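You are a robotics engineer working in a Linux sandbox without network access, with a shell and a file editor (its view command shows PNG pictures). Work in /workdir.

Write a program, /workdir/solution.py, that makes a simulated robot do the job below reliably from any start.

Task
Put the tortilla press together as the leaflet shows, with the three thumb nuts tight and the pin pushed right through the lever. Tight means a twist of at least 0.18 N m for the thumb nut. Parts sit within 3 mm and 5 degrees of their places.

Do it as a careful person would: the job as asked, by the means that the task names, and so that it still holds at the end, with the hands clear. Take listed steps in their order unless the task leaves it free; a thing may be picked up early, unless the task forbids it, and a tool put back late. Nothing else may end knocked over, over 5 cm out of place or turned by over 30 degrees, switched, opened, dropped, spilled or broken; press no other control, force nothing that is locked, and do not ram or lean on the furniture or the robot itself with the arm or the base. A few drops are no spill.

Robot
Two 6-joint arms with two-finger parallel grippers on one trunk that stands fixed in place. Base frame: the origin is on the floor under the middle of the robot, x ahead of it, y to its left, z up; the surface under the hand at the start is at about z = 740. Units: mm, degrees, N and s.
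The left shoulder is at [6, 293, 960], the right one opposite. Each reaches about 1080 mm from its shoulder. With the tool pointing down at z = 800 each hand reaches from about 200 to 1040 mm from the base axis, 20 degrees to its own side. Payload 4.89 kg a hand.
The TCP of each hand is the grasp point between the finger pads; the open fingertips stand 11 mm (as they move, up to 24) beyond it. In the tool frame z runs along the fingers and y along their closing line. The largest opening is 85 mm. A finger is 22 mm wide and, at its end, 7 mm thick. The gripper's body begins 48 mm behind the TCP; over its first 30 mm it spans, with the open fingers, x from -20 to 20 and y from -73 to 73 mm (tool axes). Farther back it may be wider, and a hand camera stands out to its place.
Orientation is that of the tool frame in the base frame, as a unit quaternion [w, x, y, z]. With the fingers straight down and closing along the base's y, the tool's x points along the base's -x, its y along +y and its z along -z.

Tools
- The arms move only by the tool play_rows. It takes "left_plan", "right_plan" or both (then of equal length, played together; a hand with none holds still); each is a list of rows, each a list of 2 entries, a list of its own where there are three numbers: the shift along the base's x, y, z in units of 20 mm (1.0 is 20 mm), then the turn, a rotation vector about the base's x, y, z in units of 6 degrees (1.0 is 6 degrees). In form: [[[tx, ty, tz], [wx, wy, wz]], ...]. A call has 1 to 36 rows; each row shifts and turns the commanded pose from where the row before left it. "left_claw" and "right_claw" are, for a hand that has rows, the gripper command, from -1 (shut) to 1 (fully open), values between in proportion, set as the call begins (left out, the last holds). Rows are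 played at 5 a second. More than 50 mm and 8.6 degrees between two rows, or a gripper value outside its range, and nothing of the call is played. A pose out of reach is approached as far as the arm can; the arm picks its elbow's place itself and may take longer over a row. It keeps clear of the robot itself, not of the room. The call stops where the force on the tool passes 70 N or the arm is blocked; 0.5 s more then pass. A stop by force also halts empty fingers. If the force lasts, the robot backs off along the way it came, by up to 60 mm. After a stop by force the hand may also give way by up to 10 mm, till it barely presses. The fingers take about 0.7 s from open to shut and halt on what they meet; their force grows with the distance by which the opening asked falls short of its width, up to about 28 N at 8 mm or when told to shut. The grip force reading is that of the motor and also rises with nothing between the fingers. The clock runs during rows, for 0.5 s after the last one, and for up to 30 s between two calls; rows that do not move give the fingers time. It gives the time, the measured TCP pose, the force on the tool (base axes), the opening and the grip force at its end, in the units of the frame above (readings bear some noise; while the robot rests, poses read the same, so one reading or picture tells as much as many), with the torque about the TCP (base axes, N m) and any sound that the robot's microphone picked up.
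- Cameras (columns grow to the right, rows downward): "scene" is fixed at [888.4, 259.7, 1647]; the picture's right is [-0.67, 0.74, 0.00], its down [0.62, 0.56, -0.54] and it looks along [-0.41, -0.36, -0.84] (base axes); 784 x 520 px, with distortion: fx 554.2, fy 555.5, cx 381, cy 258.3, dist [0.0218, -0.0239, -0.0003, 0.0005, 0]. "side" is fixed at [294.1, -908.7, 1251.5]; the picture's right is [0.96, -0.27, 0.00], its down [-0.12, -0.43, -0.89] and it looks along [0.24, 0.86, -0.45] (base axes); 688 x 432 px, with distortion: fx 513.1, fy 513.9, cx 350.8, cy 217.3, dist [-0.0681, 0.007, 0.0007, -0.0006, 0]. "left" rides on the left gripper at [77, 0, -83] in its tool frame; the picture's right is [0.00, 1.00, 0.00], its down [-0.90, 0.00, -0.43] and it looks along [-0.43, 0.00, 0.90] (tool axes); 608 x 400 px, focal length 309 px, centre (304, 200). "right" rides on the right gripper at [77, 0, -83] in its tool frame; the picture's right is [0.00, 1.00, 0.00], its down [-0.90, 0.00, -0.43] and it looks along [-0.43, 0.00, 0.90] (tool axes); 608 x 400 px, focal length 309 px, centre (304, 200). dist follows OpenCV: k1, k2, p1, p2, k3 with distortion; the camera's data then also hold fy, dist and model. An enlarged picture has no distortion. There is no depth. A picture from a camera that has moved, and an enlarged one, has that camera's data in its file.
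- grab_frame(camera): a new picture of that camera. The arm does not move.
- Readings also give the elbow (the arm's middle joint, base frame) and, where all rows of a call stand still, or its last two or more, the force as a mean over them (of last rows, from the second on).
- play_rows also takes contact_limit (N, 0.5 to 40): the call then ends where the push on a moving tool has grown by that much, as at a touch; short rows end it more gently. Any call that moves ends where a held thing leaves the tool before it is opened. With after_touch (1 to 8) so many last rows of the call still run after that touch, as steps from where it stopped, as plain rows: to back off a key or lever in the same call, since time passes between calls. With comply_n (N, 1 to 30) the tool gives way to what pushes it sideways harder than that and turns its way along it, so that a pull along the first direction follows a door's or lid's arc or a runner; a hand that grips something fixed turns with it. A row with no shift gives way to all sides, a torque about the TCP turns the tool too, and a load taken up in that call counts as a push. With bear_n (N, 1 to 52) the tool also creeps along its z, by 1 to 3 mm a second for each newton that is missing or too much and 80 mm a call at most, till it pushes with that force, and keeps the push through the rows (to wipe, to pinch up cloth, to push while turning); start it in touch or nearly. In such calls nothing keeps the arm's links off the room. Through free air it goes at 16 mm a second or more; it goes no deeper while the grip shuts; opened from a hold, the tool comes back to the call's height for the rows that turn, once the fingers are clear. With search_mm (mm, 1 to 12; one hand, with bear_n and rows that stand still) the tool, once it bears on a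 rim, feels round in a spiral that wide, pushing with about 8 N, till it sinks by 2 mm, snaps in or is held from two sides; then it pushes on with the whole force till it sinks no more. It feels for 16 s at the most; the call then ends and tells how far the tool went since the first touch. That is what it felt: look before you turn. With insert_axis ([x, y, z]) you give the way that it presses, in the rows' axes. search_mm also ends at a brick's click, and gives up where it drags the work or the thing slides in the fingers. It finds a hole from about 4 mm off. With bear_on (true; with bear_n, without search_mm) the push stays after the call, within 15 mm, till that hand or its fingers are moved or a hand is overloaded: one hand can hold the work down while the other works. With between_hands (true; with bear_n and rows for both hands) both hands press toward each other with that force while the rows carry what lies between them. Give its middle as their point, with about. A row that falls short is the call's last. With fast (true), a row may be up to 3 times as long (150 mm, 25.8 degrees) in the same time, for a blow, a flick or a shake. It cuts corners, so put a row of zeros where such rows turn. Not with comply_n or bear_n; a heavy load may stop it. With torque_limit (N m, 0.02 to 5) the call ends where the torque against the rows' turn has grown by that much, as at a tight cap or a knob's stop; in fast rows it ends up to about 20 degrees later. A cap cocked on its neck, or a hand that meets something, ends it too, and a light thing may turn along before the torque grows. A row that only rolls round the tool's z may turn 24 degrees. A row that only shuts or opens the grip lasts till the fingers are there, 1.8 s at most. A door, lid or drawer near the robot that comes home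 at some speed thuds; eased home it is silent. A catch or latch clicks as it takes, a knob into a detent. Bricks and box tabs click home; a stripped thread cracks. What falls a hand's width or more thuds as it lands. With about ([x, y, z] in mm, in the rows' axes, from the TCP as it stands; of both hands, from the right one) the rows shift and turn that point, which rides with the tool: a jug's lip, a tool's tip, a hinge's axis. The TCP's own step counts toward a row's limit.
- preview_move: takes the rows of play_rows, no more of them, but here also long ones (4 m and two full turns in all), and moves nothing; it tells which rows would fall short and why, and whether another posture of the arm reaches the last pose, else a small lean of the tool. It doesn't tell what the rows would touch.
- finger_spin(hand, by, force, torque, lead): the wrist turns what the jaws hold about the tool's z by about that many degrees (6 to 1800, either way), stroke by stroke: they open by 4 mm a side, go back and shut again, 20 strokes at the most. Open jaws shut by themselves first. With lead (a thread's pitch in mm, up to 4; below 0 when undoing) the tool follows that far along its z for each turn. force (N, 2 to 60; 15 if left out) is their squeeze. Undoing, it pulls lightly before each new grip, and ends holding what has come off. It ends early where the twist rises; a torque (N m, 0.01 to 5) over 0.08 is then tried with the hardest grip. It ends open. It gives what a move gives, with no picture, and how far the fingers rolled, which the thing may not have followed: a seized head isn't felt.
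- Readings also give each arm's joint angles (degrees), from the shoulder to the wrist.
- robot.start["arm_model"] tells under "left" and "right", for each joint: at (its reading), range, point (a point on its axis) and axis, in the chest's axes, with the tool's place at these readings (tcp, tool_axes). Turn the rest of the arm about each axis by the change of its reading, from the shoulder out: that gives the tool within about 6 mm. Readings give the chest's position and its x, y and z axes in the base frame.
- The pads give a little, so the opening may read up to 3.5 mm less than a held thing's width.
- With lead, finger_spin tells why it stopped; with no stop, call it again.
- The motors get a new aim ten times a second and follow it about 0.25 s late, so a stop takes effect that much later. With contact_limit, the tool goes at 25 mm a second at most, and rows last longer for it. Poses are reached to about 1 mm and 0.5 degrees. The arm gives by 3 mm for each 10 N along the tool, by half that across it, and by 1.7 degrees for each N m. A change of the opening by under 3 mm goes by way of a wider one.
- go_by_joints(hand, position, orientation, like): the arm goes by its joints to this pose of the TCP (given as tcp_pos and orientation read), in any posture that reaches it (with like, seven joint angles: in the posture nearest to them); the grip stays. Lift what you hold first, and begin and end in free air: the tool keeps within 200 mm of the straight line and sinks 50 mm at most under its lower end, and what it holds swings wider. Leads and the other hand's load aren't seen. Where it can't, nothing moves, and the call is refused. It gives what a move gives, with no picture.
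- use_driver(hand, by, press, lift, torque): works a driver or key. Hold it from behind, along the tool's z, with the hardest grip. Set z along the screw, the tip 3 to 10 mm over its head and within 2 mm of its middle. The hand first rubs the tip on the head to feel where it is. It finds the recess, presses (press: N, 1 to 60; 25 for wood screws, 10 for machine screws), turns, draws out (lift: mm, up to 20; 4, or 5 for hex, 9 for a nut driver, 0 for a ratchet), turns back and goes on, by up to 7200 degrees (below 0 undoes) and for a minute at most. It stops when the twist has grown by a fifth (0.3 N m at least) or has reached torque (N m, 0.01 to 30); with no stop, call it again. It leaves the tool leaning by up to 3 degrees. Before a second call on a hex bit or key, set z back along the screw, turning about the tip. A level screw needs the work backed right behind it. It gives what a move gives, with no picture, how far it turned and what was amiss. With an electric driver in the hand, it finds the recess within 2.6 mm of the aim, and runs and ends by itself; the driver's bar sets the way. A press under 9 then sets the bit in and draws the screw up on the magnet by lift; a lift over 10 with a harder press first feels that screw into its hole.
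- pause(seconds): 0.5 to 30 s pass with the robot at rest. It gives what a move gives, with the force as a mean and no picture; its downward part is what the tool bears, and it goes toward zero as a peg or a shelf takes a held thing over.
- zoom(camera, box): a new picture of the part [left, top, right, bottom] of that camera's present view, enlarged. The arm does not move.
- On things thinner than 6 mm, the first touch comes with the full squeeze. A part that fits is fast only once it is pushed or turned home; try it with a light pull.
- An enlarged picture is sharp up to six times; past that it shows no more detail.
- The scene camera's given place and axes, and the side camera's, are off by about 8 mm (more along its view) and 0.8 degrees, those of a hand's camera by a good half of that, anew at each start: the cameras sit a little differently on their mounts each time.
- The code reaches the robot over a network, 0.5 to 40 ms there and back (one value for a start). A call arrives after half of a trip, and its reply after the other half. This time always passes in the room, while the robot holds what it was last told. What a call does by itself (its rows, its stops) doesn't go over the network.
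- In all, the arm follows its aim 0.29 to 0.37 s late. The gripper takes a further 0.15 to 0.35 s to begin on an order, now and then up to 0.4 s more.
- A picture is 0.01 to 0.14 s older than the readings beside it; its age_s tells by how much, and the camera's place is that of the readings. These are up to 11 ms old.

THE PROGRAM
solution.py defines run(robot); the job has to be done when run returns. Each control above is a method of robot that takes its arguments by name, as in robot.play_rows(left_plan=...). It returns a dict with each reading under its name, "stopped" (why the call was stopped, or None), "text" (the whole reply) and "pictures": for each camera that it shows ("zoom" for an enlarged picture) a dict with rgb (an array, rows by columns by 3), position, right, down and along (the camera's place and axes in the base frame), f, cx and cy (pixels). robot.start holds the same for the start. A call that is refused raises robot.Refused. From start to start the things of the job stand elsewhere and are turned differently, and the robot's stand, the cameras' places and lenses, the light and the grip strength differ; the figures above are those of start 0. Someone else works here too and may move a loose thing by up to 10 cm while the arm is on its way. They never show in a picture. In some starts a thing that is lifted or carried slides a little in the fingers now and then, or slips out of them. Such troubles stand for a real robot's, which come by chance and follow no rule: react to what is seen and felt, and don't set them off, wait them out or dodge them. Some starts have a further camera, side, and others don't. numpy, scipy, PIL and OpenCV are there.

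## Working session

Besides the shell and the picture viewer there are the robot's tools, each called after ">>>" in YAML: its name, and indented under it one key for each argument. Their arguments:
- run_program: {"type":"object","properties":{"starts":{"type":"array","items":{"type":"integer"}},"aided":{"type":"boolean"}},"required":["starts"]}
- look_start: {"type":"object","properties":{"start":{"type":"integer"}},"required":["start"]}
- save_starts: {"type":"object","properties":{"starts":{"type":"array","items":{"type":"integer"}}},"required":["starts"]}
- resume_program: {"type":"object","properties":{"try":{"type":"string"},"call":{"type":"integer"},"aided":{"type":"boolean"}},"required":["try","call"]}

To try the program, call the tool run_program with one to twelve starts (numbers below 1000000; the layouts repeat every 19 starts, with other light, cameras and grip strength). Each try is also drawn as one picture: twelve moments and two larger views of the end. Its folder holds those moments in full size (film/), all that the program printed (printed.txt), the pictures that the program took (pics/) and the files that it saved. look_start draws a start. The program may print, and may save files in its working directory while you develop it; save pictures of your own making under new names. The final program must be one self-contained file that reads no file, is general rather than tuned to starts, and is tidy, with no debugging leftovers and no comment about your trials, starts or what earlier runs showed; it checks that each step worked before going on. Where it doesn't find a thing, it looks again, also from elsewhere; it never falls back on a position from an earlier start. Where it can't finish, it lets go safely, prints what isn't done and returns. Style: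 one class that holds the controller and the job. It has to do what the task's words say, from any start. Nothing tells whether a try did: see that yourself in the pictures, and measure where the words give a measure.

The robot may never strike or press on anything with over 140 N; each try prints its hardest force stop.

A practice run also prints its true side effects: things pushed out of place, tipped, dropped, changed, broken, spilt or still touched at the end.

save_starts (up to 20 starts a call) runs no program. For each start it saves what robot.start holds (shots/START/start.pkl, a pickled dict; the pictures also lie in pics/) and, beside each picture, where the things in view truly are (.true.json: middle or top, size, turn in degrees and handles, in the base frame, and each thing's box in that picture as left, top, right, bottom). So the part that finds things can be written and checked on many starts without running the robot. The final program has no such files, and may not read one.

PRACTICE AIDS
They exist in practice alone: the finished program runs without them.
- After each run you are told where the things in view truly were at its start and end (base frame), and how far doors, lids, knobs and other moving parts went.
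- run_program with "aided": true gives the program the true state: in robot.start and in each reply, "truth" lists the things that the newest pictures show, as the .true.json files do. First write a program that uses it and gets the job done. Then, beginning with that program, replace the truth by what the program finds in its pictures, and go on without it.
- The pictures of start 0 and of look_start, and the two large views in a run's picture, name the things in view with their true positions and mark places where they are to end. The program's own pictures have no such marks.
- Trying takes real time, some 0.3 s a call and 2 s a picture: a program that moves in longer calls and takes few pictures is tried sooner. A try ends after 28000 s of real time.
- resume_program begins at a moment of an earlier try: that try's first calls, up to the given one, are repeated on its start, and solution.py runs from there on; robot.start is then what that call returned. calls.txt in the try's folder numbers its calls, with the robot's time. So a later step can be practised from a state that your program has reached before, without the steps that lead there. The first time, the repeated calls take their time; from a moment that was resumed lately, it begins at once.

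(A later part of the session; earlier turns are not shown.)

>>> run_program:
  starts: [88,89,90,91,92,93,94,95,96,97]

```text
start 88: the program ran to its end; ended at 1579 s after 613 calls; force stops 0; side effects: none; picture: runs/032_start88/film.png
truly, at the start (base frame, mm): tortilla press base middle [595.0, 71.0, 773.0], turned -88.0 degrees; pressing plate middle [549.0, 294.0, 774.0], turned -88.0 degrees; hinge block middle [710.0, 300.0, 754.0], turned -88.0 degrees; lever fork middle [718.0, -148.0, 788.0], turned -93.0 degrees; press lever middle [612.0, -279.0, 759.0], turned -79.0 degrees; lever pin middle [643.0, -132.0, 766.0], turned 177.0 degrees; thumb nut middle [570.0, -72.0, 756.0], turned -158.0 degrees; thumb nut middle [613.0, -207.0, 756.0], turned 27.0 degrees; thumb nut middle [460.0, -134.0, 756.0], turned -81.0 degrees; plain parts board middle [595.0, 296.0, 744.0], turned -88.0 degrees; notched parts board middle [602.0, -167.0, 753.0], turned -93.0 degrees; press leaflet middle [900.0, 9.0, 873.0], turned -91.0 degrees
truly, at the end (base frame, mm): tortilla press base middle [594.0, 73.0, 773.0], turned -89.0 degrees; pressing plate middle [600.0, 74.0, 791.0], turned -89.0 degrees; hinge block middle [697.0, 75.0, 787.0], turned -89.0 degrees; lever fork middle [484.0, 70.0, 805.0], turned -88.0 degrees; press lever middle [596.0, 74.0, 829.0], turned -89.0 degrees; lever pin middle [485.0, 65.0, 828.0], turned -178.0 degrees; thumb nut middle [707.0, 76.0, 801.0], turned 157.0 degrees; thumb nut middle [482.0, 130.0, 785.0], turned 72.0 degrees; thumb nut middle [485.0, 10.0, 785.0], turned -57.0 degrees; plain parts board middle [595.0, 296.0, 744.0], turned -88.0 degrees
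The press is together.

start 89: the program ran to its end; ended at 1645 s after 609 calls; force stops 0; side effects: none; picture: runs/032_start89/film.png
truly, at the start (base frame, mm): tortilla press base middle [573.0, 21.0, 773.0], turned -89.0 degrees; pressing plate middle [536.0, 248.0, 774.0], turned -89.0 degrees; hinge block middle [698.0, 250.0, 754.0], turned -89.0 degrees; lever fork middle [719.0, -74.0, 777.0], turned -175.0 degrees; press lever middle [600.0, -315.0, 759.0], turned -87.0 degrees; lever pin middle [631.0, -188.0, 766.0], turned -177.0 degrees; thumb nut middle [523.0, -130.0, 756.0], turned 7.0 degrees; thumb nut middle [520.0, -248.0, 756.0], turned -160.0 degrees; thumb nut middle [468.0, -232.0, 756.0], turned 3.0 degrees; plain parts board middle [583.0, 248.0, 744.0], turned -89.0 degrees; notched parts board middle [594.0, -227.0, 753.0], turned -87.0 degrees; press leaflet middle [955.0, -43.0, 873.0], turned -84.0 degrees
truly, at the end (base frame, mm): tortilla press base middle [571.0, 22.0, 773.0], turned -89.0 degrees; pressing plate middle [577.0, 22.0, 791.0], turned -89.0 degrees; hinge block middle [674.0, 25.0, 787.0], turned -89.0 degrees; lever fork middle [461.0, 20.0, 805.0], turned 91.0 degrees; press lever middle [573.0, 22.0, 829.0], turned -89.0 degrees; lever pin middle [461.0, 15.0, 828.0], turned -179.0 degrees; thumb nut middle [462.0, -40.0, 785.0], turned 33.0 degrees; thumb nut middle [460.0, 80.0, 785.0], turned -119.0 degrees; thumb nut middle [685.0, 24.0, 801.0], turned -20.0 degrees; plain parts board middle [583.0, 248.0, 744.0], turned -89.0 degrees; notched parts board middle [594.0, -227.0, 753.0], turned -87.0 degrees
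The press is together.

start 90: the program ran to its end; ended at 1730 s after 695 calls; force stops 0; side effects: none; picture: runs/032_start90/film.png
truly, at the start (base frame, mm): tortilla press base middle [550.0, 68.0, 773.0], turned -85.0 degrees; pressing plate middle [435.0, 301.0, 774.0], turned -91.0 degrees; hinge block middle [597.0, 299.0, 754.0], turned -91.0 degrees; lever fork middle [657.0, -125.0, 788.0], turned 75.0 degrees; press lever middle [503.0, -394.0, 751.0], turned 73.0 degrees; lever pin middle [545.0, -131.0, 766.0], turned 180.0 degrees; thumb nut middle [486.0, -106.0, 756.0], turned -179.0 degrees; thumb nut middle [498.0, -171.0, 756.0], turned -177.0 degrees; thumb nut middle [420.0, -135.0, 756.0], turned -33.0 degrees; notched parts board middle [506.0, -168.0, 753.0], turned -90.0 degrees; plain parts board middle [482.0, 300.0, 744.0], turned -91.0 degrees; press leaflet middle [845.0, -34.0, 873.0], turned -87.0 degrees
truly, at the end (base frame, mm): tortilla press base middle [550.0, 67.0, 773.0], turned -85.0 degrees; pressing plate middle [556.0, 68.0, 791.0], turned -84.0 degrees; hinge block middle [653.0, 77.0, 787.0], turned -85.0 degrees; lever fork middle [440.0, 57.0, 805.0], turned 96.0 degrees; press lever middle [551.0, 68.0, 829.0], turned -85.0 degrees; lever pin middle [440.0, 52.0, 828.0], turned -175.0 degrees; thumb nut middle [663.0, 78.0, 801.0], turned 161.0 degrees; thumb nut middle [435.0, 117.0, 785.0], turned -170.0 degrees; thumb nut middle [445.0, -3.0, 785.0], turned 8.0 degrees; plain parts board middle [482.0, 300.0, 744.0], turned -91.0 degrees
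Trouble: the first nut slipped out of the fingers
Trouble: the second nut slipped out of the fingers
The press is together.

start 91: the program ran to its end; ended at 1556 s after 607 calls; force stops 0; side effects: none; picture: runs/032_start91/film.png
truly, at the start (base frame, mm): tortilla press base middle [642.0, -62.0, 773.0], turned -94.0 degrees; pressing plate middle [538.0, 169.0, 774.0], turned -90.0 degrees; hinge block middle [699.0, 168.0, 754.0], turned -90.0 degrees; lever fork middle [817.0, -350.0, 785.0], turned -15.0 degrees; press lever middle [556.0, -439.0, 759.0], turned 77.0 degrees; lever pin middle [652.0, -294.0, 766.0], turned -177.0 degrees; thumb nut middle [474.0, -239.0, 756.0], turned 149.0 degrees; thumb nut middle [509.0, -338.0, 756.0], turned -177.0 degrees; thumb nut middle [428.0, -269.0, 748.0], turned -9.0 degrees; plain parts board middle [584.0, 169.0, 744.0], turned -90.0 degrees; notched parts board middle [615.0, -333.0, 753.0], turned -87.0 degrees
truly, at the end (base frame, mm): tortilla press base middle [642.0, -60.0, 773.0], turned -95.0 degrees; pressing plate middle [648.0, -62.0, 791.0], turned -95.0 degrees; hinge block middle [745.0, -69.0, 787.0], turned -95.0 degrees; lever fork middle [532.0, -50.0, 805.0], turned 86.0 degrees; press lever middle [643.0, -59.0, 829.0], turned -95.0 degrees; lever pin middle [532.0, -55.0, 828.0], turned 176.0 degrees; thumb nut middle [536.0, 9.0, 785.0], turned -175.0 degrees; thumb nut middle [755.0, -69.0, 801.0], turned 178.0 degrees; thumb nut middle [527.0, -111.0, 785.0], turned 28.0 degrees; notched parts board middle [615.0, -333.0, 753.0], turned -87.0 degrees
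The press is together.

start 92: the program ran to its end; ended at 1678 s after 650 calls; force stops 0; side effects: none; picture: runs/032_start92/film.png
truly, at the start (base frame, mm): tortilla press base middle [436.0, 80.0, 773.0], turned -88.0 degrees; pressing plate middle [383.0, 302.0, 774.0], turned -86.0 degrees; hinge block middle [544.0, 312.0, 754.0], turned -86.0 degrees; lever fork middle [506.0, -357.0, 780.0], turned 172.0 degrees; press lever middle [453.0, -258.0, 759.0], turned -90.0 degrees; lever pin middle [490.0, -133.0, 766.0], turned -180.0 degrees; thumb nut middle [398.0, -82.0, 756.0], turned -21.0 degrees; thumb nut middle [399.0, -141.0, 756.0], turned 122.0 degrees; thumb nut middle [351.0, -115.0, 756.0], turned -88.0 degrees; notched parts board middle [451.0, -170.0, 753.0], turned -90.0 degrees; press leaflet middle [788.0, 17.0, 873.0], turned -83.0 degrees; plain parts board middle [429.0, 305.0, 744.0], turned -86.0 degrees
truly, at the end (base frame, mm): tortilla press base middle [432.0, 78.0, 773.0], turned -87.0 degrees; pressing plate middle [439.0, 79.0, 791.0], turned -87.0 degrees; hinge block middle [535.0, 83.0, 787.0], turned -87.0 degrees; lever fork middle [321.0, 73.0, 805.0], turned -87.0 degrees; press lever middle [433.0, 80.0, 829.0], turned -87.0 degrees; lever pin middle [321.0, 68.0, 828.0], turned -177.0 degrees; thumb nut middle [325.0, 13.0, 785.0], turned 4.0 degrees; thumb nut middle [546.0, 84.0, 801.0], turned 93.0 degrees; thumb nut middle [319.0, 133.0, 785.0], turned -54.0 degrees; plain parts board middle [429.0, 305.0, 744.0], turned -86.0 degrees; notched parts board middle [451.0, -170.0, 753.0], turned -90.0 degrees
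Trouble: the fingers didn't close on the first nut as they should
The press is together.

start 93: the program ran to its end; ended at 1799 s after 692 calls; force stops 1, the hardest at 70 N; side effects: none; picture: runs/032_start93/film.png
truly, at the start (base frame, mm): tortilla press base middle [491.0, -15.0, 773.0], turned -90.0 degrees; pressing plate middle [431.0, 214.0, 774.0], turned -89.0 degrees; hinge block middle [593.0, 218.0, 754.0], turned -89.0 degrees; lever fork middle [630.0, -207.0, 788.0], turned -112.0 degrees; press lever middle [501.0, -362.0, 759.0], turned -89.0 degrees; lever pin middle [537.0, -237.0, 766.0], turned -179.0 degrees; thumb nut middle [462.0, -200.0, 756.0], turned 91.0 degrees; thumb nut middle [429.0, -311.0, 756.0], turned -164.0 degrees; thumb nut middle [348.0, -226.0, 756.0], turned -100.0 degrees; notched parts board middle [498.0, -274.0, 753.0], turned -89.0 degrees; plain parts board middle [478.0, 216.0, 744.0], turned -89.0 degrees; press leaflet middle [832.0, -67.0, 873.0], turned -79.0 degrees
truly, at the end (base frame, mm): tortilla press base middle [478.0, 63.0, 773.0], turned -89.0 degrees; pressing plate middle [484.0, 62.0, 791.0], turned -89.0 degrees; hinge block middle [581.0, 65.0, 787.0], turned -89.0 degrees; lever fork middle [367.0, 61.0, 805.0], turned -89.0 degrees; press lever middle [478.0, 63.0, 829.0], turned -89.0 degrees; lever pin middle [367.0, 55.0, 828.0], turned 1.0 degrees; thumb nut middle [367.0, 121.0, 785.0], turned 129.0 degrees; thumb nut middle [592.0, 66.0, 801.0], turned -172.0 degrees; thumb nut middle [369.0, 1.0, 785.0], turned -52.0 degrees; plain parts board middle [473.0, 255.0, 744.0], turned -88.0 degrees
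truly, parts that move: door turns from 0 (shut) to 100 (open) degrees: 0 at the start, 0 to 0 on the way, 0 at the end
Trouble: the press is no longer where it was
Trouble: the arm was stopped on its way
The press is together.

start 94: the program ran to its end; ended at 2304 s after 1037 calls; force stops 0; side effects: none; picture: runs/032_start94/film.png
truly, at the start (base frame, mm): tortilla press base middle [491.0, 25.0, 773.0], turned -94.0 degrees; pressing plate middle [454.0, 270.0, 774.0], turned -90.0 degrees; hinge block middle [616.0, 270.0, 754.0], turned -90.0 degrees; lever fork middle [667.0, -223.0, 788.0], turned -7.0 degrees; press lever middle [451.0, -383.0, 756.0], turned 127.0 degrees; lever pin middle [554.0, -186.0, 766.0], turned -179.0 degrees; thumb nut middle [466.0, -126.0, 756.0], turned -131.0 degrees; thumb nut middle [446.0, -238.0, 756.0], turned -115.0 degrees; thumb nut middle [323.0, -204.0, 748.0], turned -1.0 degrees; plain parts board middle [501.0, 270.0, 744.0], turned -90.0 degrees; notched parts board middle [516.0, -224.0, 753.0], turned -89.0 degrees; press leaflet middle [818.0, 31.0, 873.0], turned -91.0 degrees
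truly, at the end (base frame, mm): 
Trouble: the fork slipped out of the fingers
Trouble: the second nut can't be found
Trouble: the second nut can't be found
Trouble: the second nut can't be found
Trouble: the second nut can't be found
Trouble: the second nut can't be found
Trouble: the second nut can't be found
Trouble: the second nut can't be found
Trouble: the second nut can't be found
Trouble: the second nut can't be found
Trouble: the second nut can't be found
Trouble: the second nut can't be found
Trouble: the second nut can't be found
Not done, or not made sure of: fork, second nut, third nut, lever, pin.

start 95: the program ran to its end; ended at 1570 s after 611 calls; force stops 0; side effects: none; picture: runs/032_start95/film.png
truly, at the start (base frame, mm): tortilla press base middle [566.0, -20.0, 773.0], turned -90.0 degrees; pressing plate middle [491.0, 200.0, 774.0], turned -86.0 degrees; hinge block middle [653.0, 211.0, 754.0], turned -86.0 degrees; lever fork middle [669.0, -237.0, 788.0], turned -89.0 degrees; press lever middle [570.0, -419.0, 755.0], turned -60.0 degrees; lever pin middle [593.0, -225.0, 766.0], turned -179.0 degrees; thumb nut middle [460.0, -201.0, 756.0], turned 162.0 degrees; thumb nut middle [486.0, -280.0, 756.0], turned 7.0 degrees; thumb nut middle [372.0, -285.0, 748.0], turned -75.0 degrees; notched parts board middle [554.0, -263.0, 753.0], turned -89.0 degrees; plain parts board middle [538.0, 203.0, 744.0], turned -86.0 degrees; press leaflet middle [891.0, -51.0, 873.0], turned -87.0 degrees; linen caddy middle [636.0, -350.0, 595.0], turned -90.0 degrees
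truly, at the end (base frame, mm): tortilla press base middle [563.0, -19.0, 773.0], turned -90.0 degrees; pressing plate middle [569.0, -19.0, 791.0], turned -90.0 degrees; hinge block middle [666.0, -19.0, 787.0], turned -90.0 degrees; lever fork middle [452.0, -19.0, 805.0], turned -90.0 degrees; press lever middle [564.0, -20.0, 829.0], turned -90.0 degrees; lever pin middle [452.0, -24.0, 828.0], turned -179.0 degrees; thumb nut middle [677.0, -19.0, 801.0], turned 154.0 degrees; thumb nut middle [452.0, 40.0, 785.0], turned 68.0 degrees; thumb nut middle [453.0, -80.0, 785.0], turned -27.0 degrees; notched parts board middle [553.0, -263.0, 753.0], turned -89.0 degrees; plain parts board middle [538.0, 203.0, 744.0], turned -86.0 degrees
The press is together.

start 96: the program ran to its end; ended at 2290 s after 879 calls; force stops 0; side effects: none; picture: runs/032_start96/film.png
truly, at the start (base frame, mm): tortilla press base middle [499.0, -22.0, 773.0], turned -91.0 degrees; pressing plate middle [429.0, 208.0, 774.0], turned -92.0 degrees; hinge block middle [591.0, 203.0, 754.0], turned -92.0 degrees; lever fork middle [620.0, -270.0, 788.0], turned -96.0 degrees; press lever middle [496.0, -371.0, 759.0], turned -96.0 degrees; lever pin middle [546.0, -250.0, 766.0], turned 174.0 degrees; thumb nut middle [476.0, -205.0, 756.0], turned 84.0 degrees; thumb nut middle [517.0, -321.0, 756.0], turned -80.0 degrees; thumb nut middle [420.0, -250.0, 756.0], turned 27.0 degrees; plain parts board middle [476.0, 206.0, 744.0], turned -92.0 degrees; press leaflet middle [823.0, -67.0, 873.0], turned -99.0 degrees; notched parts board middle [503.0, -283.0, 753.0], turned -96.0 degrees
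truly, at the end (base frame, mm): tortilla press base middle [497.0, 71.0, 773.0], turned -125.0 degrees; pressing plate middle [503.0, 69.0, 791.0], turned -125.0 degrees; hinge block middle [582.0, 11.0, 787.0], turned -125.0 degrees; lever fork middle [407.0, 134.0, 805.0], turned 55.0 degrees; press lever middle [499.0, 70.0, 829.0], turned -124.0 degrees; lever pin middle [404.0, 130.0, 828.0], turned 145.0 degrees; thumb nut middle [440.0, 183.0, 785.0], turned 89.0 degrees; thumb nut middle [590.0, 6.0, 801.0], turned -153.0 degrees; thumb nut middle [372.0, 84.0, 785.0], turned 57.0 degrees; plain parts board middle [527.0, 301.0, 744.0], turned -105.0 degrees; notched parts board middle [434.0, -231.0, 753.0], turned -88.0 degrees
Trouble: the press is no longer where it was
Trouble: the hand met something on its way down
Trouble: the fork doesn't go home
Trouble: the third nut slipped out of the fingers
The press is together.

start 97: the program ran to its end; ended at 1563 s after 607 calls; force stops 0; side effects: none; picture: runs/032_start97/film.png
truly, at the start (base frame, mm): tortilla press base middle [493.0, 16.0, 773.0], turned -91.0 degrees; pressing plate middle [447.0, 253.0, 774.0], turned -88.0 degrees; hinge block middle [609.0, 258.0, 754.0], turned -88.0 degrees; lever fork middle [616.0, -195.0, 788.0], turned -90.0 degrees; press lever middle [548.0, -396.0, 751.0], turned -100.0 degrees; lever pin middle [540.0, -183.0, 766.0], turned -180.0 degrees; thumb nut middle [494.0, -115.0, 756.0], turned 7.0 degrees; thumb nut middle [424.0, -234.0, 756.0], turned -105.0 degrees; thumb nut middle [358.0, -204.0, 756.0], turned -85.0 degrees; notched parts board middle [501.0, -220.0, 753.0], turned -90.0 degrees; plain parts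 board middle [494.0, 254.0, 744.0], turned -88.0 degrees; press leaflet middle [817.0, -36.0, 873.0], turned -99.0 degrees
truly, at the end (base frame, mm): tortilla press base middle [492.0, 16.0, 773.0], turned -91.0 degrees; pressing plate middle [498.0, 16.0, 791.0], turned -91.0 degrees; hinge block middle [596.0, 14.0, 787.0], turned -91.0 degrees; lever fork middle [381.0, 17.0, 805.0], turned -90.0 degrees; press lever middle [493.0, 17.0, 829.0], turned -90.0 degrees; lever pin middle [382.0, 12.0, 828.0], turned 180.0 degrees; thumb nut middle [382.0, 77.0, 785.0], turned 38.0 degrees; thumb nut middle [606.0, 15.0, 801.0], turned -114.0 degrees; thumb nut middle [381.0, -43.0, 785.0], turned -75.0 degrees; plain parts board middle [494.0, 254.0, 744.0], turned -88.0 degrees; notched parts board middle [501.0, -220.0, 753.0], turned -90.0 degrees
The press is together.
```

```bash
cd /workdir && ls runs/032_start94 runs/032_start94/film && ls runs/032_start94/pics | wc -l && ls runs/032_start94/pics | sed -n 1,400p | grep png | tr '\n' ' ' | cut -c1-4000; cat runs/032_start94/printed.txt
```

```text
runs/032_start94:
calls.txt
film
film.png
pics
printed.txt
solution.py

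runs/032_start94/film:
00_0s.png
01_52s.png
02_147s.png
03_210s.png
04_336s.png
05_520s.png
06_829s.png
07_1088s.png
08_1349s.png
09_1588s.png
10_1962s.png
11_2304s.png
878
000_left.png 000_right.png 000_scene.png 000_side.png 004_right.png 006_right.png 008_right.png 011_right.png 013_right.png 015_zoom.png 018_zoom.png 020_right.png 023_right.png 025_right.png 028_zoom.png 032_left.png 034_left.png 037_left.png 039_left.png 041_left.png 044_zoom.png 046_zoom.png 049_left.png 051_left.png 054_left.png 056_zoom.png 059_left.png 061_zoom.png 064_zoom.png 066_zoom.png 070_zoom.png 077_left.png 081_left.png 082_left.png 090_left.png 093_zoom.png 095_zoom.png 098_zoom.png 1001_zoom.png 1003_zoom.png 1005_zoom.png 1007_right.png 1009_right.png 100_zoom.png 1011_right.png 1013_right.png 1015_right.png 1018_left.png 1020_left.png 1022_left.png 1024_left.png 1026_left.png 1029_zoom.png 1031_zoom.png 1033_zoom.png 1035_zoom.png 1038_zoom.png 103_zoom.png 1040_zoom.png 1043_zoom.png 1045_zoom.png 1047_zoom.png 1049_zoom.png 1051_zoom.png 1053_zoom.png 1055_right.png 1057_right.png 1059_right.png 105_zoom.png 1061_right.png 1063_zoom.png 1065_zoom.png 1067_right.png 1069_right.png 1071_right.png 1073_right.png 1075_right.png 1078_left.png 1080_left.png 1082_left.png 1084_left.png 1086_left.png 1089_zoom.png 108_zoom.png 1091_zoom.png 1093_zoom.png 1095_zoom.png 1097_zoom.png 1099_zoom.png 112_zoom.png 116_zoom.png 120_zoom.png 121_left.png 129_zoom.png 131_zoom.png 134_zoom.png 136_zoom.png 140_zoom.png 142_zoom.png 144_zoom.png 146_zoom.png 150_zoom.png 155_zoom.png 159_zoom.png 160_right.png 170_zoom.png 172_zoom.png 174_zoom.png 177_zoom.png 179_zoom.png 269_zoom.png 271_zoom.png 273_zoom.png 275_zoom.png 277_zoom.png 280_zoom.png 282_zoom.png 284_zoom.png 287_zoom.png 292_right.png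 300_zoom.png 302_zoom.png 304_right.png 306_right.png 308_right.png 311_right.png 313_zoom.png 315_zoom.png 317_zoom.png 319_zoom.png 322_zoom.png 328_zoom.png 332_zoom.png 333_right.png 341_zoom.png 343_zoom.png 345_zoom.png 347_zoom.png 350_zoom.png 352_zoom.png 354_zoom.png 356_zoom.png 358_right.png 360_right.png 362_right.png 364_right.png 366_zoom.png 368_zoom.png 371_right.png 373_right.png 375_right.png 377_right.png 379_right.png 382_left.png 384_left.png 386_left.png 388_left.png 390_left.png 393_zoom.png 395_zoom.png 398_zoom.png 400_zoom.png 402_zoom.png 404_zoom.png 407_zoom.png 409_zoom.png 411_zoom.png 413_zoom.png 415_zoom.png 418_zoom.png 420_zoom.png 422_zoom.png 424_right.png 426_right.png 428_right.png 430_right.png 432_right.png 434_right.png 436_right.png 438_right.png 440_right.png 443_left.png 446_left.png 448_left.png 450_left.png 452_left.png 455_zoom.png 457_zoom.png 459_zoom.png 461_zoom.png 463_zoom.png 465_zoom.png 469_zoom.png 471_zoom.png 473_zoom.png 475_zoom.png 477_zoom.png 479_zoom.png 481_zoom.png 483_zoom.png 
Trouble: the fork slipped out of the fingers
Trouble: the second nut can't be found
Trouble: the second nut can't be found
Trouble: the second nut can't be found
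Trouble: the second nut can't be found
Trouble: the second nut can't be found
Trouble: the second nut can't be found
Trouble: the second nut can't be found
Trouble: the second nut can't be found
Trouble: the second nut can't be found
Trouble: the second nut can't be found
Trouble: the second nut can't be found
Trouble: the second nut can't be found
Not done, or not made sure of: fork, second nut, third nut, lever, pin.
```

View /workdir/runs/032_start94/film.png

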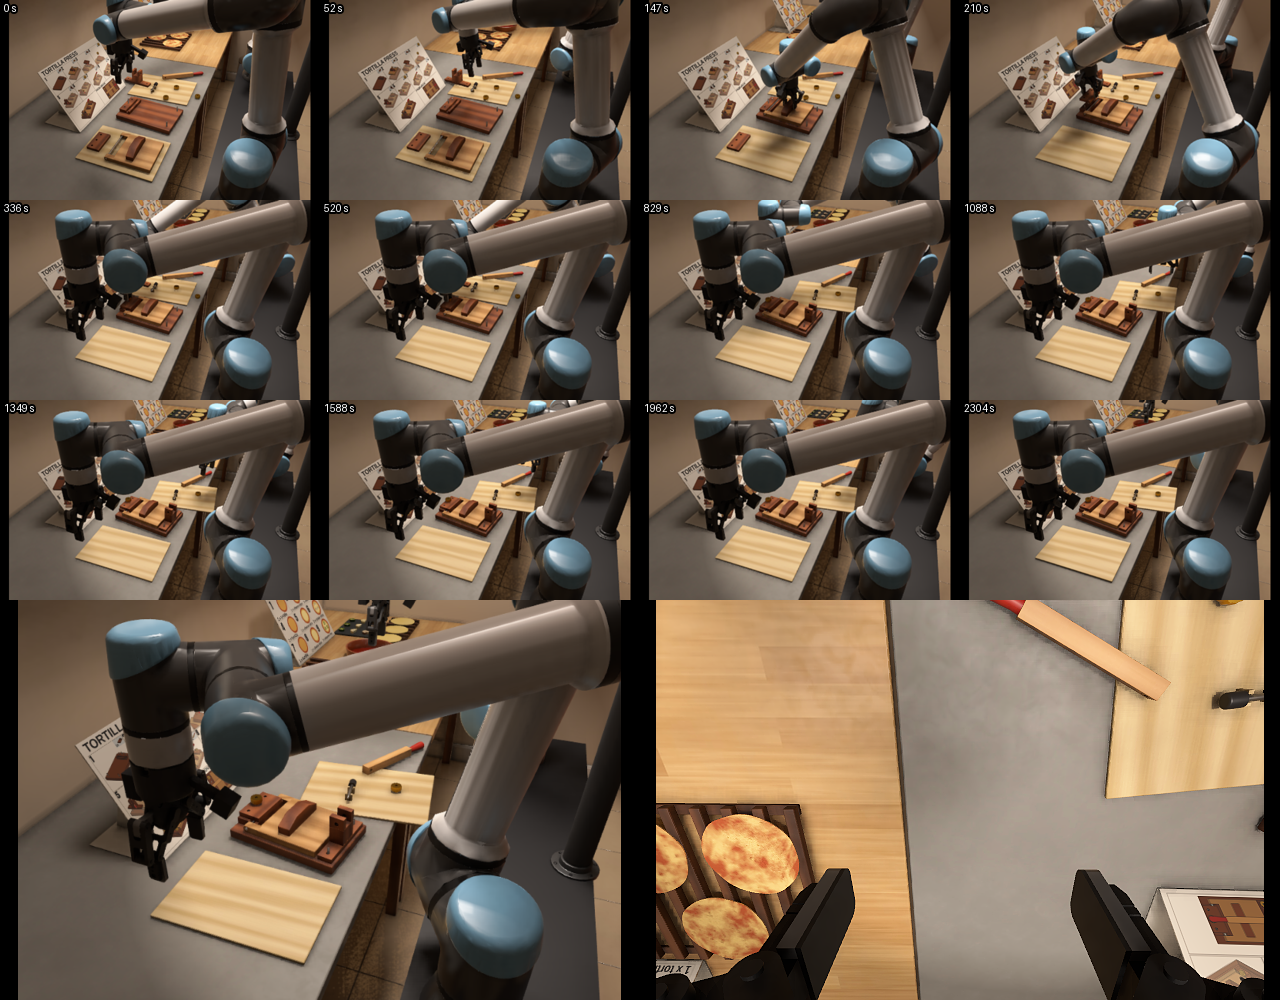

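```bash
cd /workdir && sed -n 255,345p runs/032_start94/calls.txt | tr '\n' ';'; echo; python3 - <<'EOF'
import cv2, numpy as np
d='runs/032_start94/pics/'
names=['006_right','008_right','280_zoom','282_zoom','284_zoom','287_zoom','292_right','300_zoom','302_zoom','304_right','306_right','308_right','311_right','313_zoom','315_zoom','317_zoom','354_zoom','356_zoom','358_right','360_right']
ims=[]
for n in names:
    im=cv2.resize(cv2.imread(d+n+'.png'),(456,300)); cv2.putText(im,n,(5,20),0,0.6,(0,255,0),2); ims.append(im)
cv2.imwrite('view/a.png',np.vstack([np.hstack(ims[i:i+4]) for i in range(0,20,4)]))
EOF
```

```text
255 628.7 s play_rows;256 631.4 s play_rows;257 632.8 s play_rows;258 637.0 s play_rows;259 637.1 s zoom;260 641.4 s play_rows;261 641.5 s zoom;262 650.6 s play_rows;263 650.6 s grab_frame;264 655.2 s play_rows;265 655.2 s grab_frame;266 658.0 s play_rows;267 658.0 s grab_frame;268 660.8 s play_rows;269 660.8 s grab_frame;270 664.9 s play_rows;271 665.0 s zoom;272 669.3 s play_rows;273 669.4 s zoom;274 678.3 s play_rows;275 678.4 s zoom;276 682.5 s play_rows;277 682.6 s zoom;278 687.8 s play_rows;279 690.1 s play_rows;280 690.1 s zoom;281 693.3 s play_rows;282 694.6 s play_rows;283 696.5 s play_rows;284 698.4 s play_rows;285 698.4 s zoom;286 700.6 s play_rows;287 704.5 s play_rows;288 706.0 s play_rows;289 706.0 s zoom;290 706.6 s grab_frame;291 708.0 s play_rows;292 709.3 s play_rows;293 710.6 s play_rows;294 714.5 s play_rows;295 716.2 s play_rows;296 718.3 s play_rows;297 719.8 s play_rows;298 719.8 s zoom;299 724.2 s play_rows;300 724.2 s zoom;301 728.9 s play_rows;302 728.9 s zoom;303 733.0 s play_rows;304 733.1 s zoom;305 739.8 s play_rows;306 739.9 s zoom;307 744.0 s play_rows;308 744.1 s zoom;309 749.5 s play_rows;310 749.5 s zoom;311 753.9 s play_rows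;312 753.9 s zoom;313 759.8 s play_rows;314 759.8 s grab_frame;315 764.5 s play_rows;316 764.6 s grab_frame;317 767.5 s play_rows;318 767.6 s grab_frame;319 769.9 s play_rows;320 770.0 s grab_frame;321 773.8 s play_rows;322 773.8 s zoom;323 778.2 s play_rows;324 778.2 s zoom;325 783.0 s play_rows;326 783.0 s grab_frame;327 785.2 s play_rows;328 785.2 s grab_frame;329 787.4 s play_rows;330 787.4 s grab_frame;331 789.5 s play_rows;332 789.6 s grab_frame;333 791.7 s play_rows;334 791.8 s grab_frame;335 795.9 s play_rows;336 797.4 s play_rows;337 797.5 s grab_frame;338 799.6 s play_rows;339 799.6 s grab_frame;340 801.8 s play_rows;341 801.8 s grab_frame;342 804.0 s play_rows;343 804.0 s grab_frame;344 806.2 s play_rows;345 806.2 s grab_frame;
```

View /workdir/view/a.png

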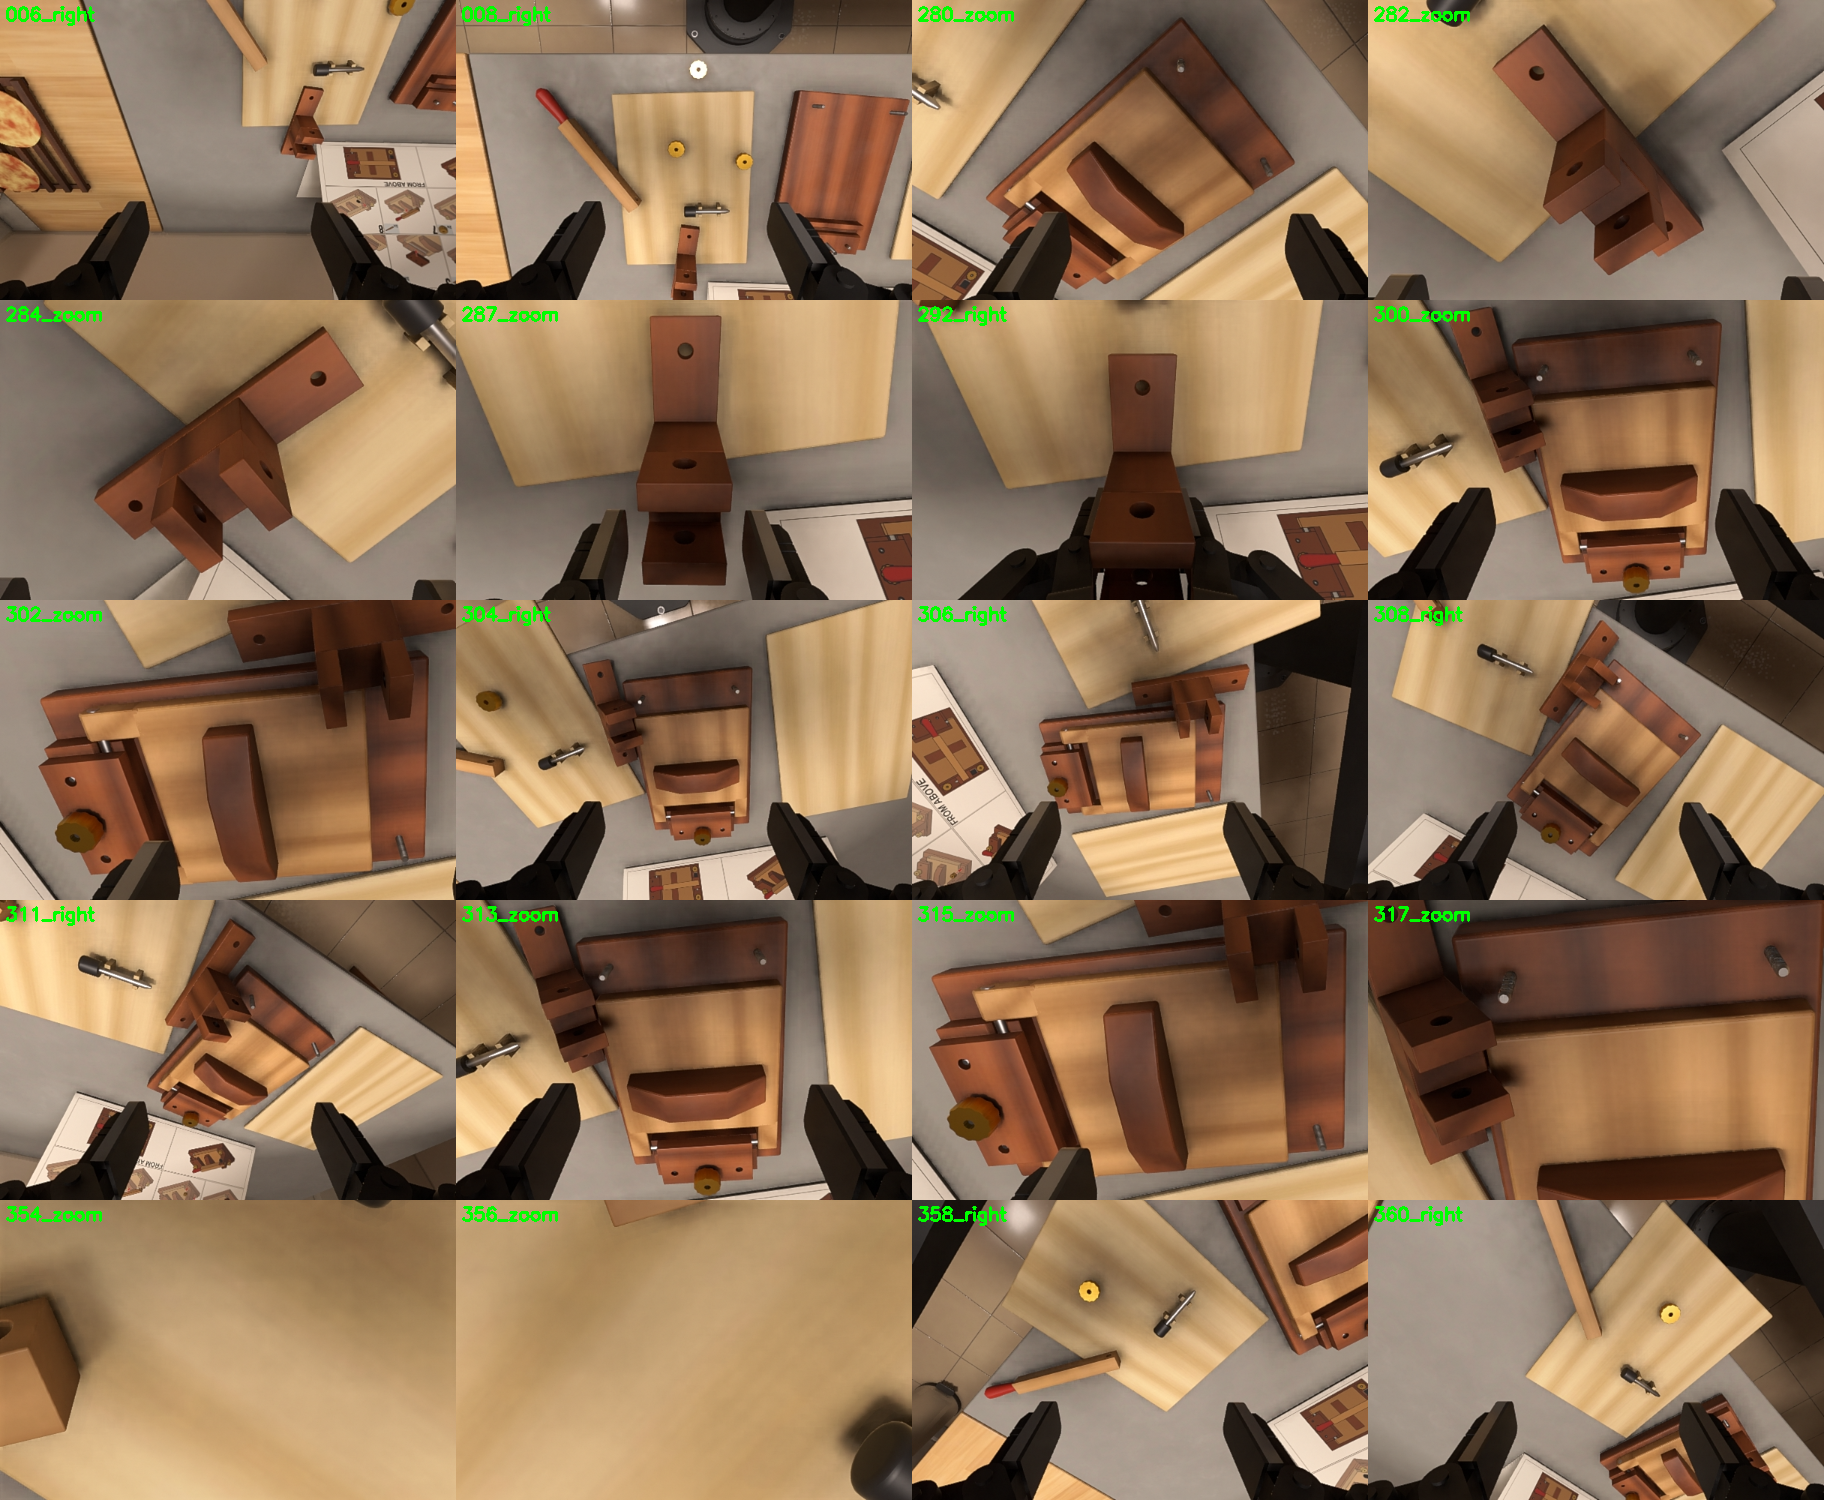

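```bash
cd /workdir && sed -n 232,260p runs/032_start94/calls.txt | tr '\n' ';'; echo; cat runs/032_start94/pics/292_right.json; echo; cat runs/032_start94/pics/300_zoom.json; echo; cat runs/032_start94/pics/287_zoom.json; cat main_res.py; cat lg.sh; ls; ls runs/032_start94/pics | grep -c . 
```

```text
232 574.7 s zoom;233 579.1 s play_rows;234 579.1 s zoom;235 583.2 s play_rows;236 583.3 s zoom;237 589.0 s play_rows;238 589.0 s zoom;239 593.2 s play_rows;240 593.2 s zoom;241 598.6 s play_rows;242 598.6 s zoom;243 602.8 s play_rows;244 602.8 s zoom;245 608.3 s play_rows;246 610.6 s play_rows;247 610.6 s zoom;248 613.6 s play_rows;249 614.9 s play_rows;250 616.6 s play_rows;251 618.5 s play_rows;252 618.5 s grab_frame;253 620.7 s play_rows;254 627.0 s play_rows;255 628.7 s play_rows;256 631.4 s play_rows;257 632.8 s play_rows;258 637.0 s play_rows;259 637.1 s zoom;260 641.4 s play_rows;
{"position": [588.9, -212.8, 901.5], "right": [0.1295, 0.9916, -0.0018], "down": [0.8938, -0.116, 0.4331], "along": [0.4292, -0.0578, -0.9014], "f": 308.7, "cx": 304.0, "cy": 200.0, "age_s": 0.113}
{"position": [307.5, 61.4, 1016.8], "right": [0.2521, 0.9677, 0.0008], "down": [0.8533, -0.2227, 0.4715], "along": [0.4564, -0.1182, -0.8819], "f": 418.6, "cx": 312.8, "cy": 157.3, "age_s": 0.122}
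{"position": [590.5, -213.1, 926.9], "right": [0.1295, 0.9916, -0.0054], "down": [0.8969, -0.1148, 0.4272], "along": [0.4229, -0.0602, -0.9041], "f": 435.5, "cx": 301.9, "cy": 206.3, "age_s": 0.131}def run(robot):
    try:
        s=restore(robot,'029_start74',124)
        for i in range(5):
            r=s.attempt(s.work,STEPS[1])
            if r: break
            if r is None: s.attempt(s.empty_hand,STEPS[1])
    except Exception: log('CRASH',traceback.format_exc()[-900:])
f=$(ls -d runs/$1* | head -1); grep -v "settled" $f/log.txt | sed 's/np.float64//g; s/  */ /g; s/stopped in row/row/; s/the force on the tool changed by as much as was asked.*now l[a-z]*/touch/; s/; the commanded pose is now the measured one//' | grep -v -E "${X:-NOTHING}" | cut -c1-${W:-170}
ba.py
cal0.pkl
data
devlib.py
ds.py
ds2.pkl
ds2.py
ds3.pkl
dv.py
e1.py
e2.py
e3.py
e4.py
ed.py
exp1.py
exp2.py
exp3.py
exp3a.py
exp3b.py
exp4.py
exp5.py
exp6.py
final.py
geo.pkl
geo.py
geo2.py
lg.sh
m.py
main_dev.py
main_res.py
mk.sh
mont.py
o.py
o0
o1
p1.py
p2.py
p3.py
p4.py
p5.py
p6.py
p7.py
pics
presses.pkl
runs
shots
solution.py
src
src_old
start0
stub.py
t1.py
t10.py
t11.py
t12.py
t13.py
t14.py
t15.py
t16.out
t16.py
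t17.out
t17.py
t18.py
t19.py
t2.py
t20.py
t21.py
t22.py
t23.py
t24.py
t24a.out
t24b.out
t25.py
t26.out
t26.py
t27.py
t27a.out
t27b.out
t28.py
t29.py
t3.py
t30.py
t31.py
t32.py
t33.py
t4.py
t5.py
t6.py
t7.py
t8.py
t9.py
view
878
```

```bash
cd /workdir && python3 - <<'EOF'
import cv2, numpy as np
ims=[cv2.imread(f'runs/032_start94/film/{n}.png') for n in ('05_520s','06_829s')]
cv2.imwrite('view/a.png',np.hstack(ims))
EOF
```

```text
(no output)
```

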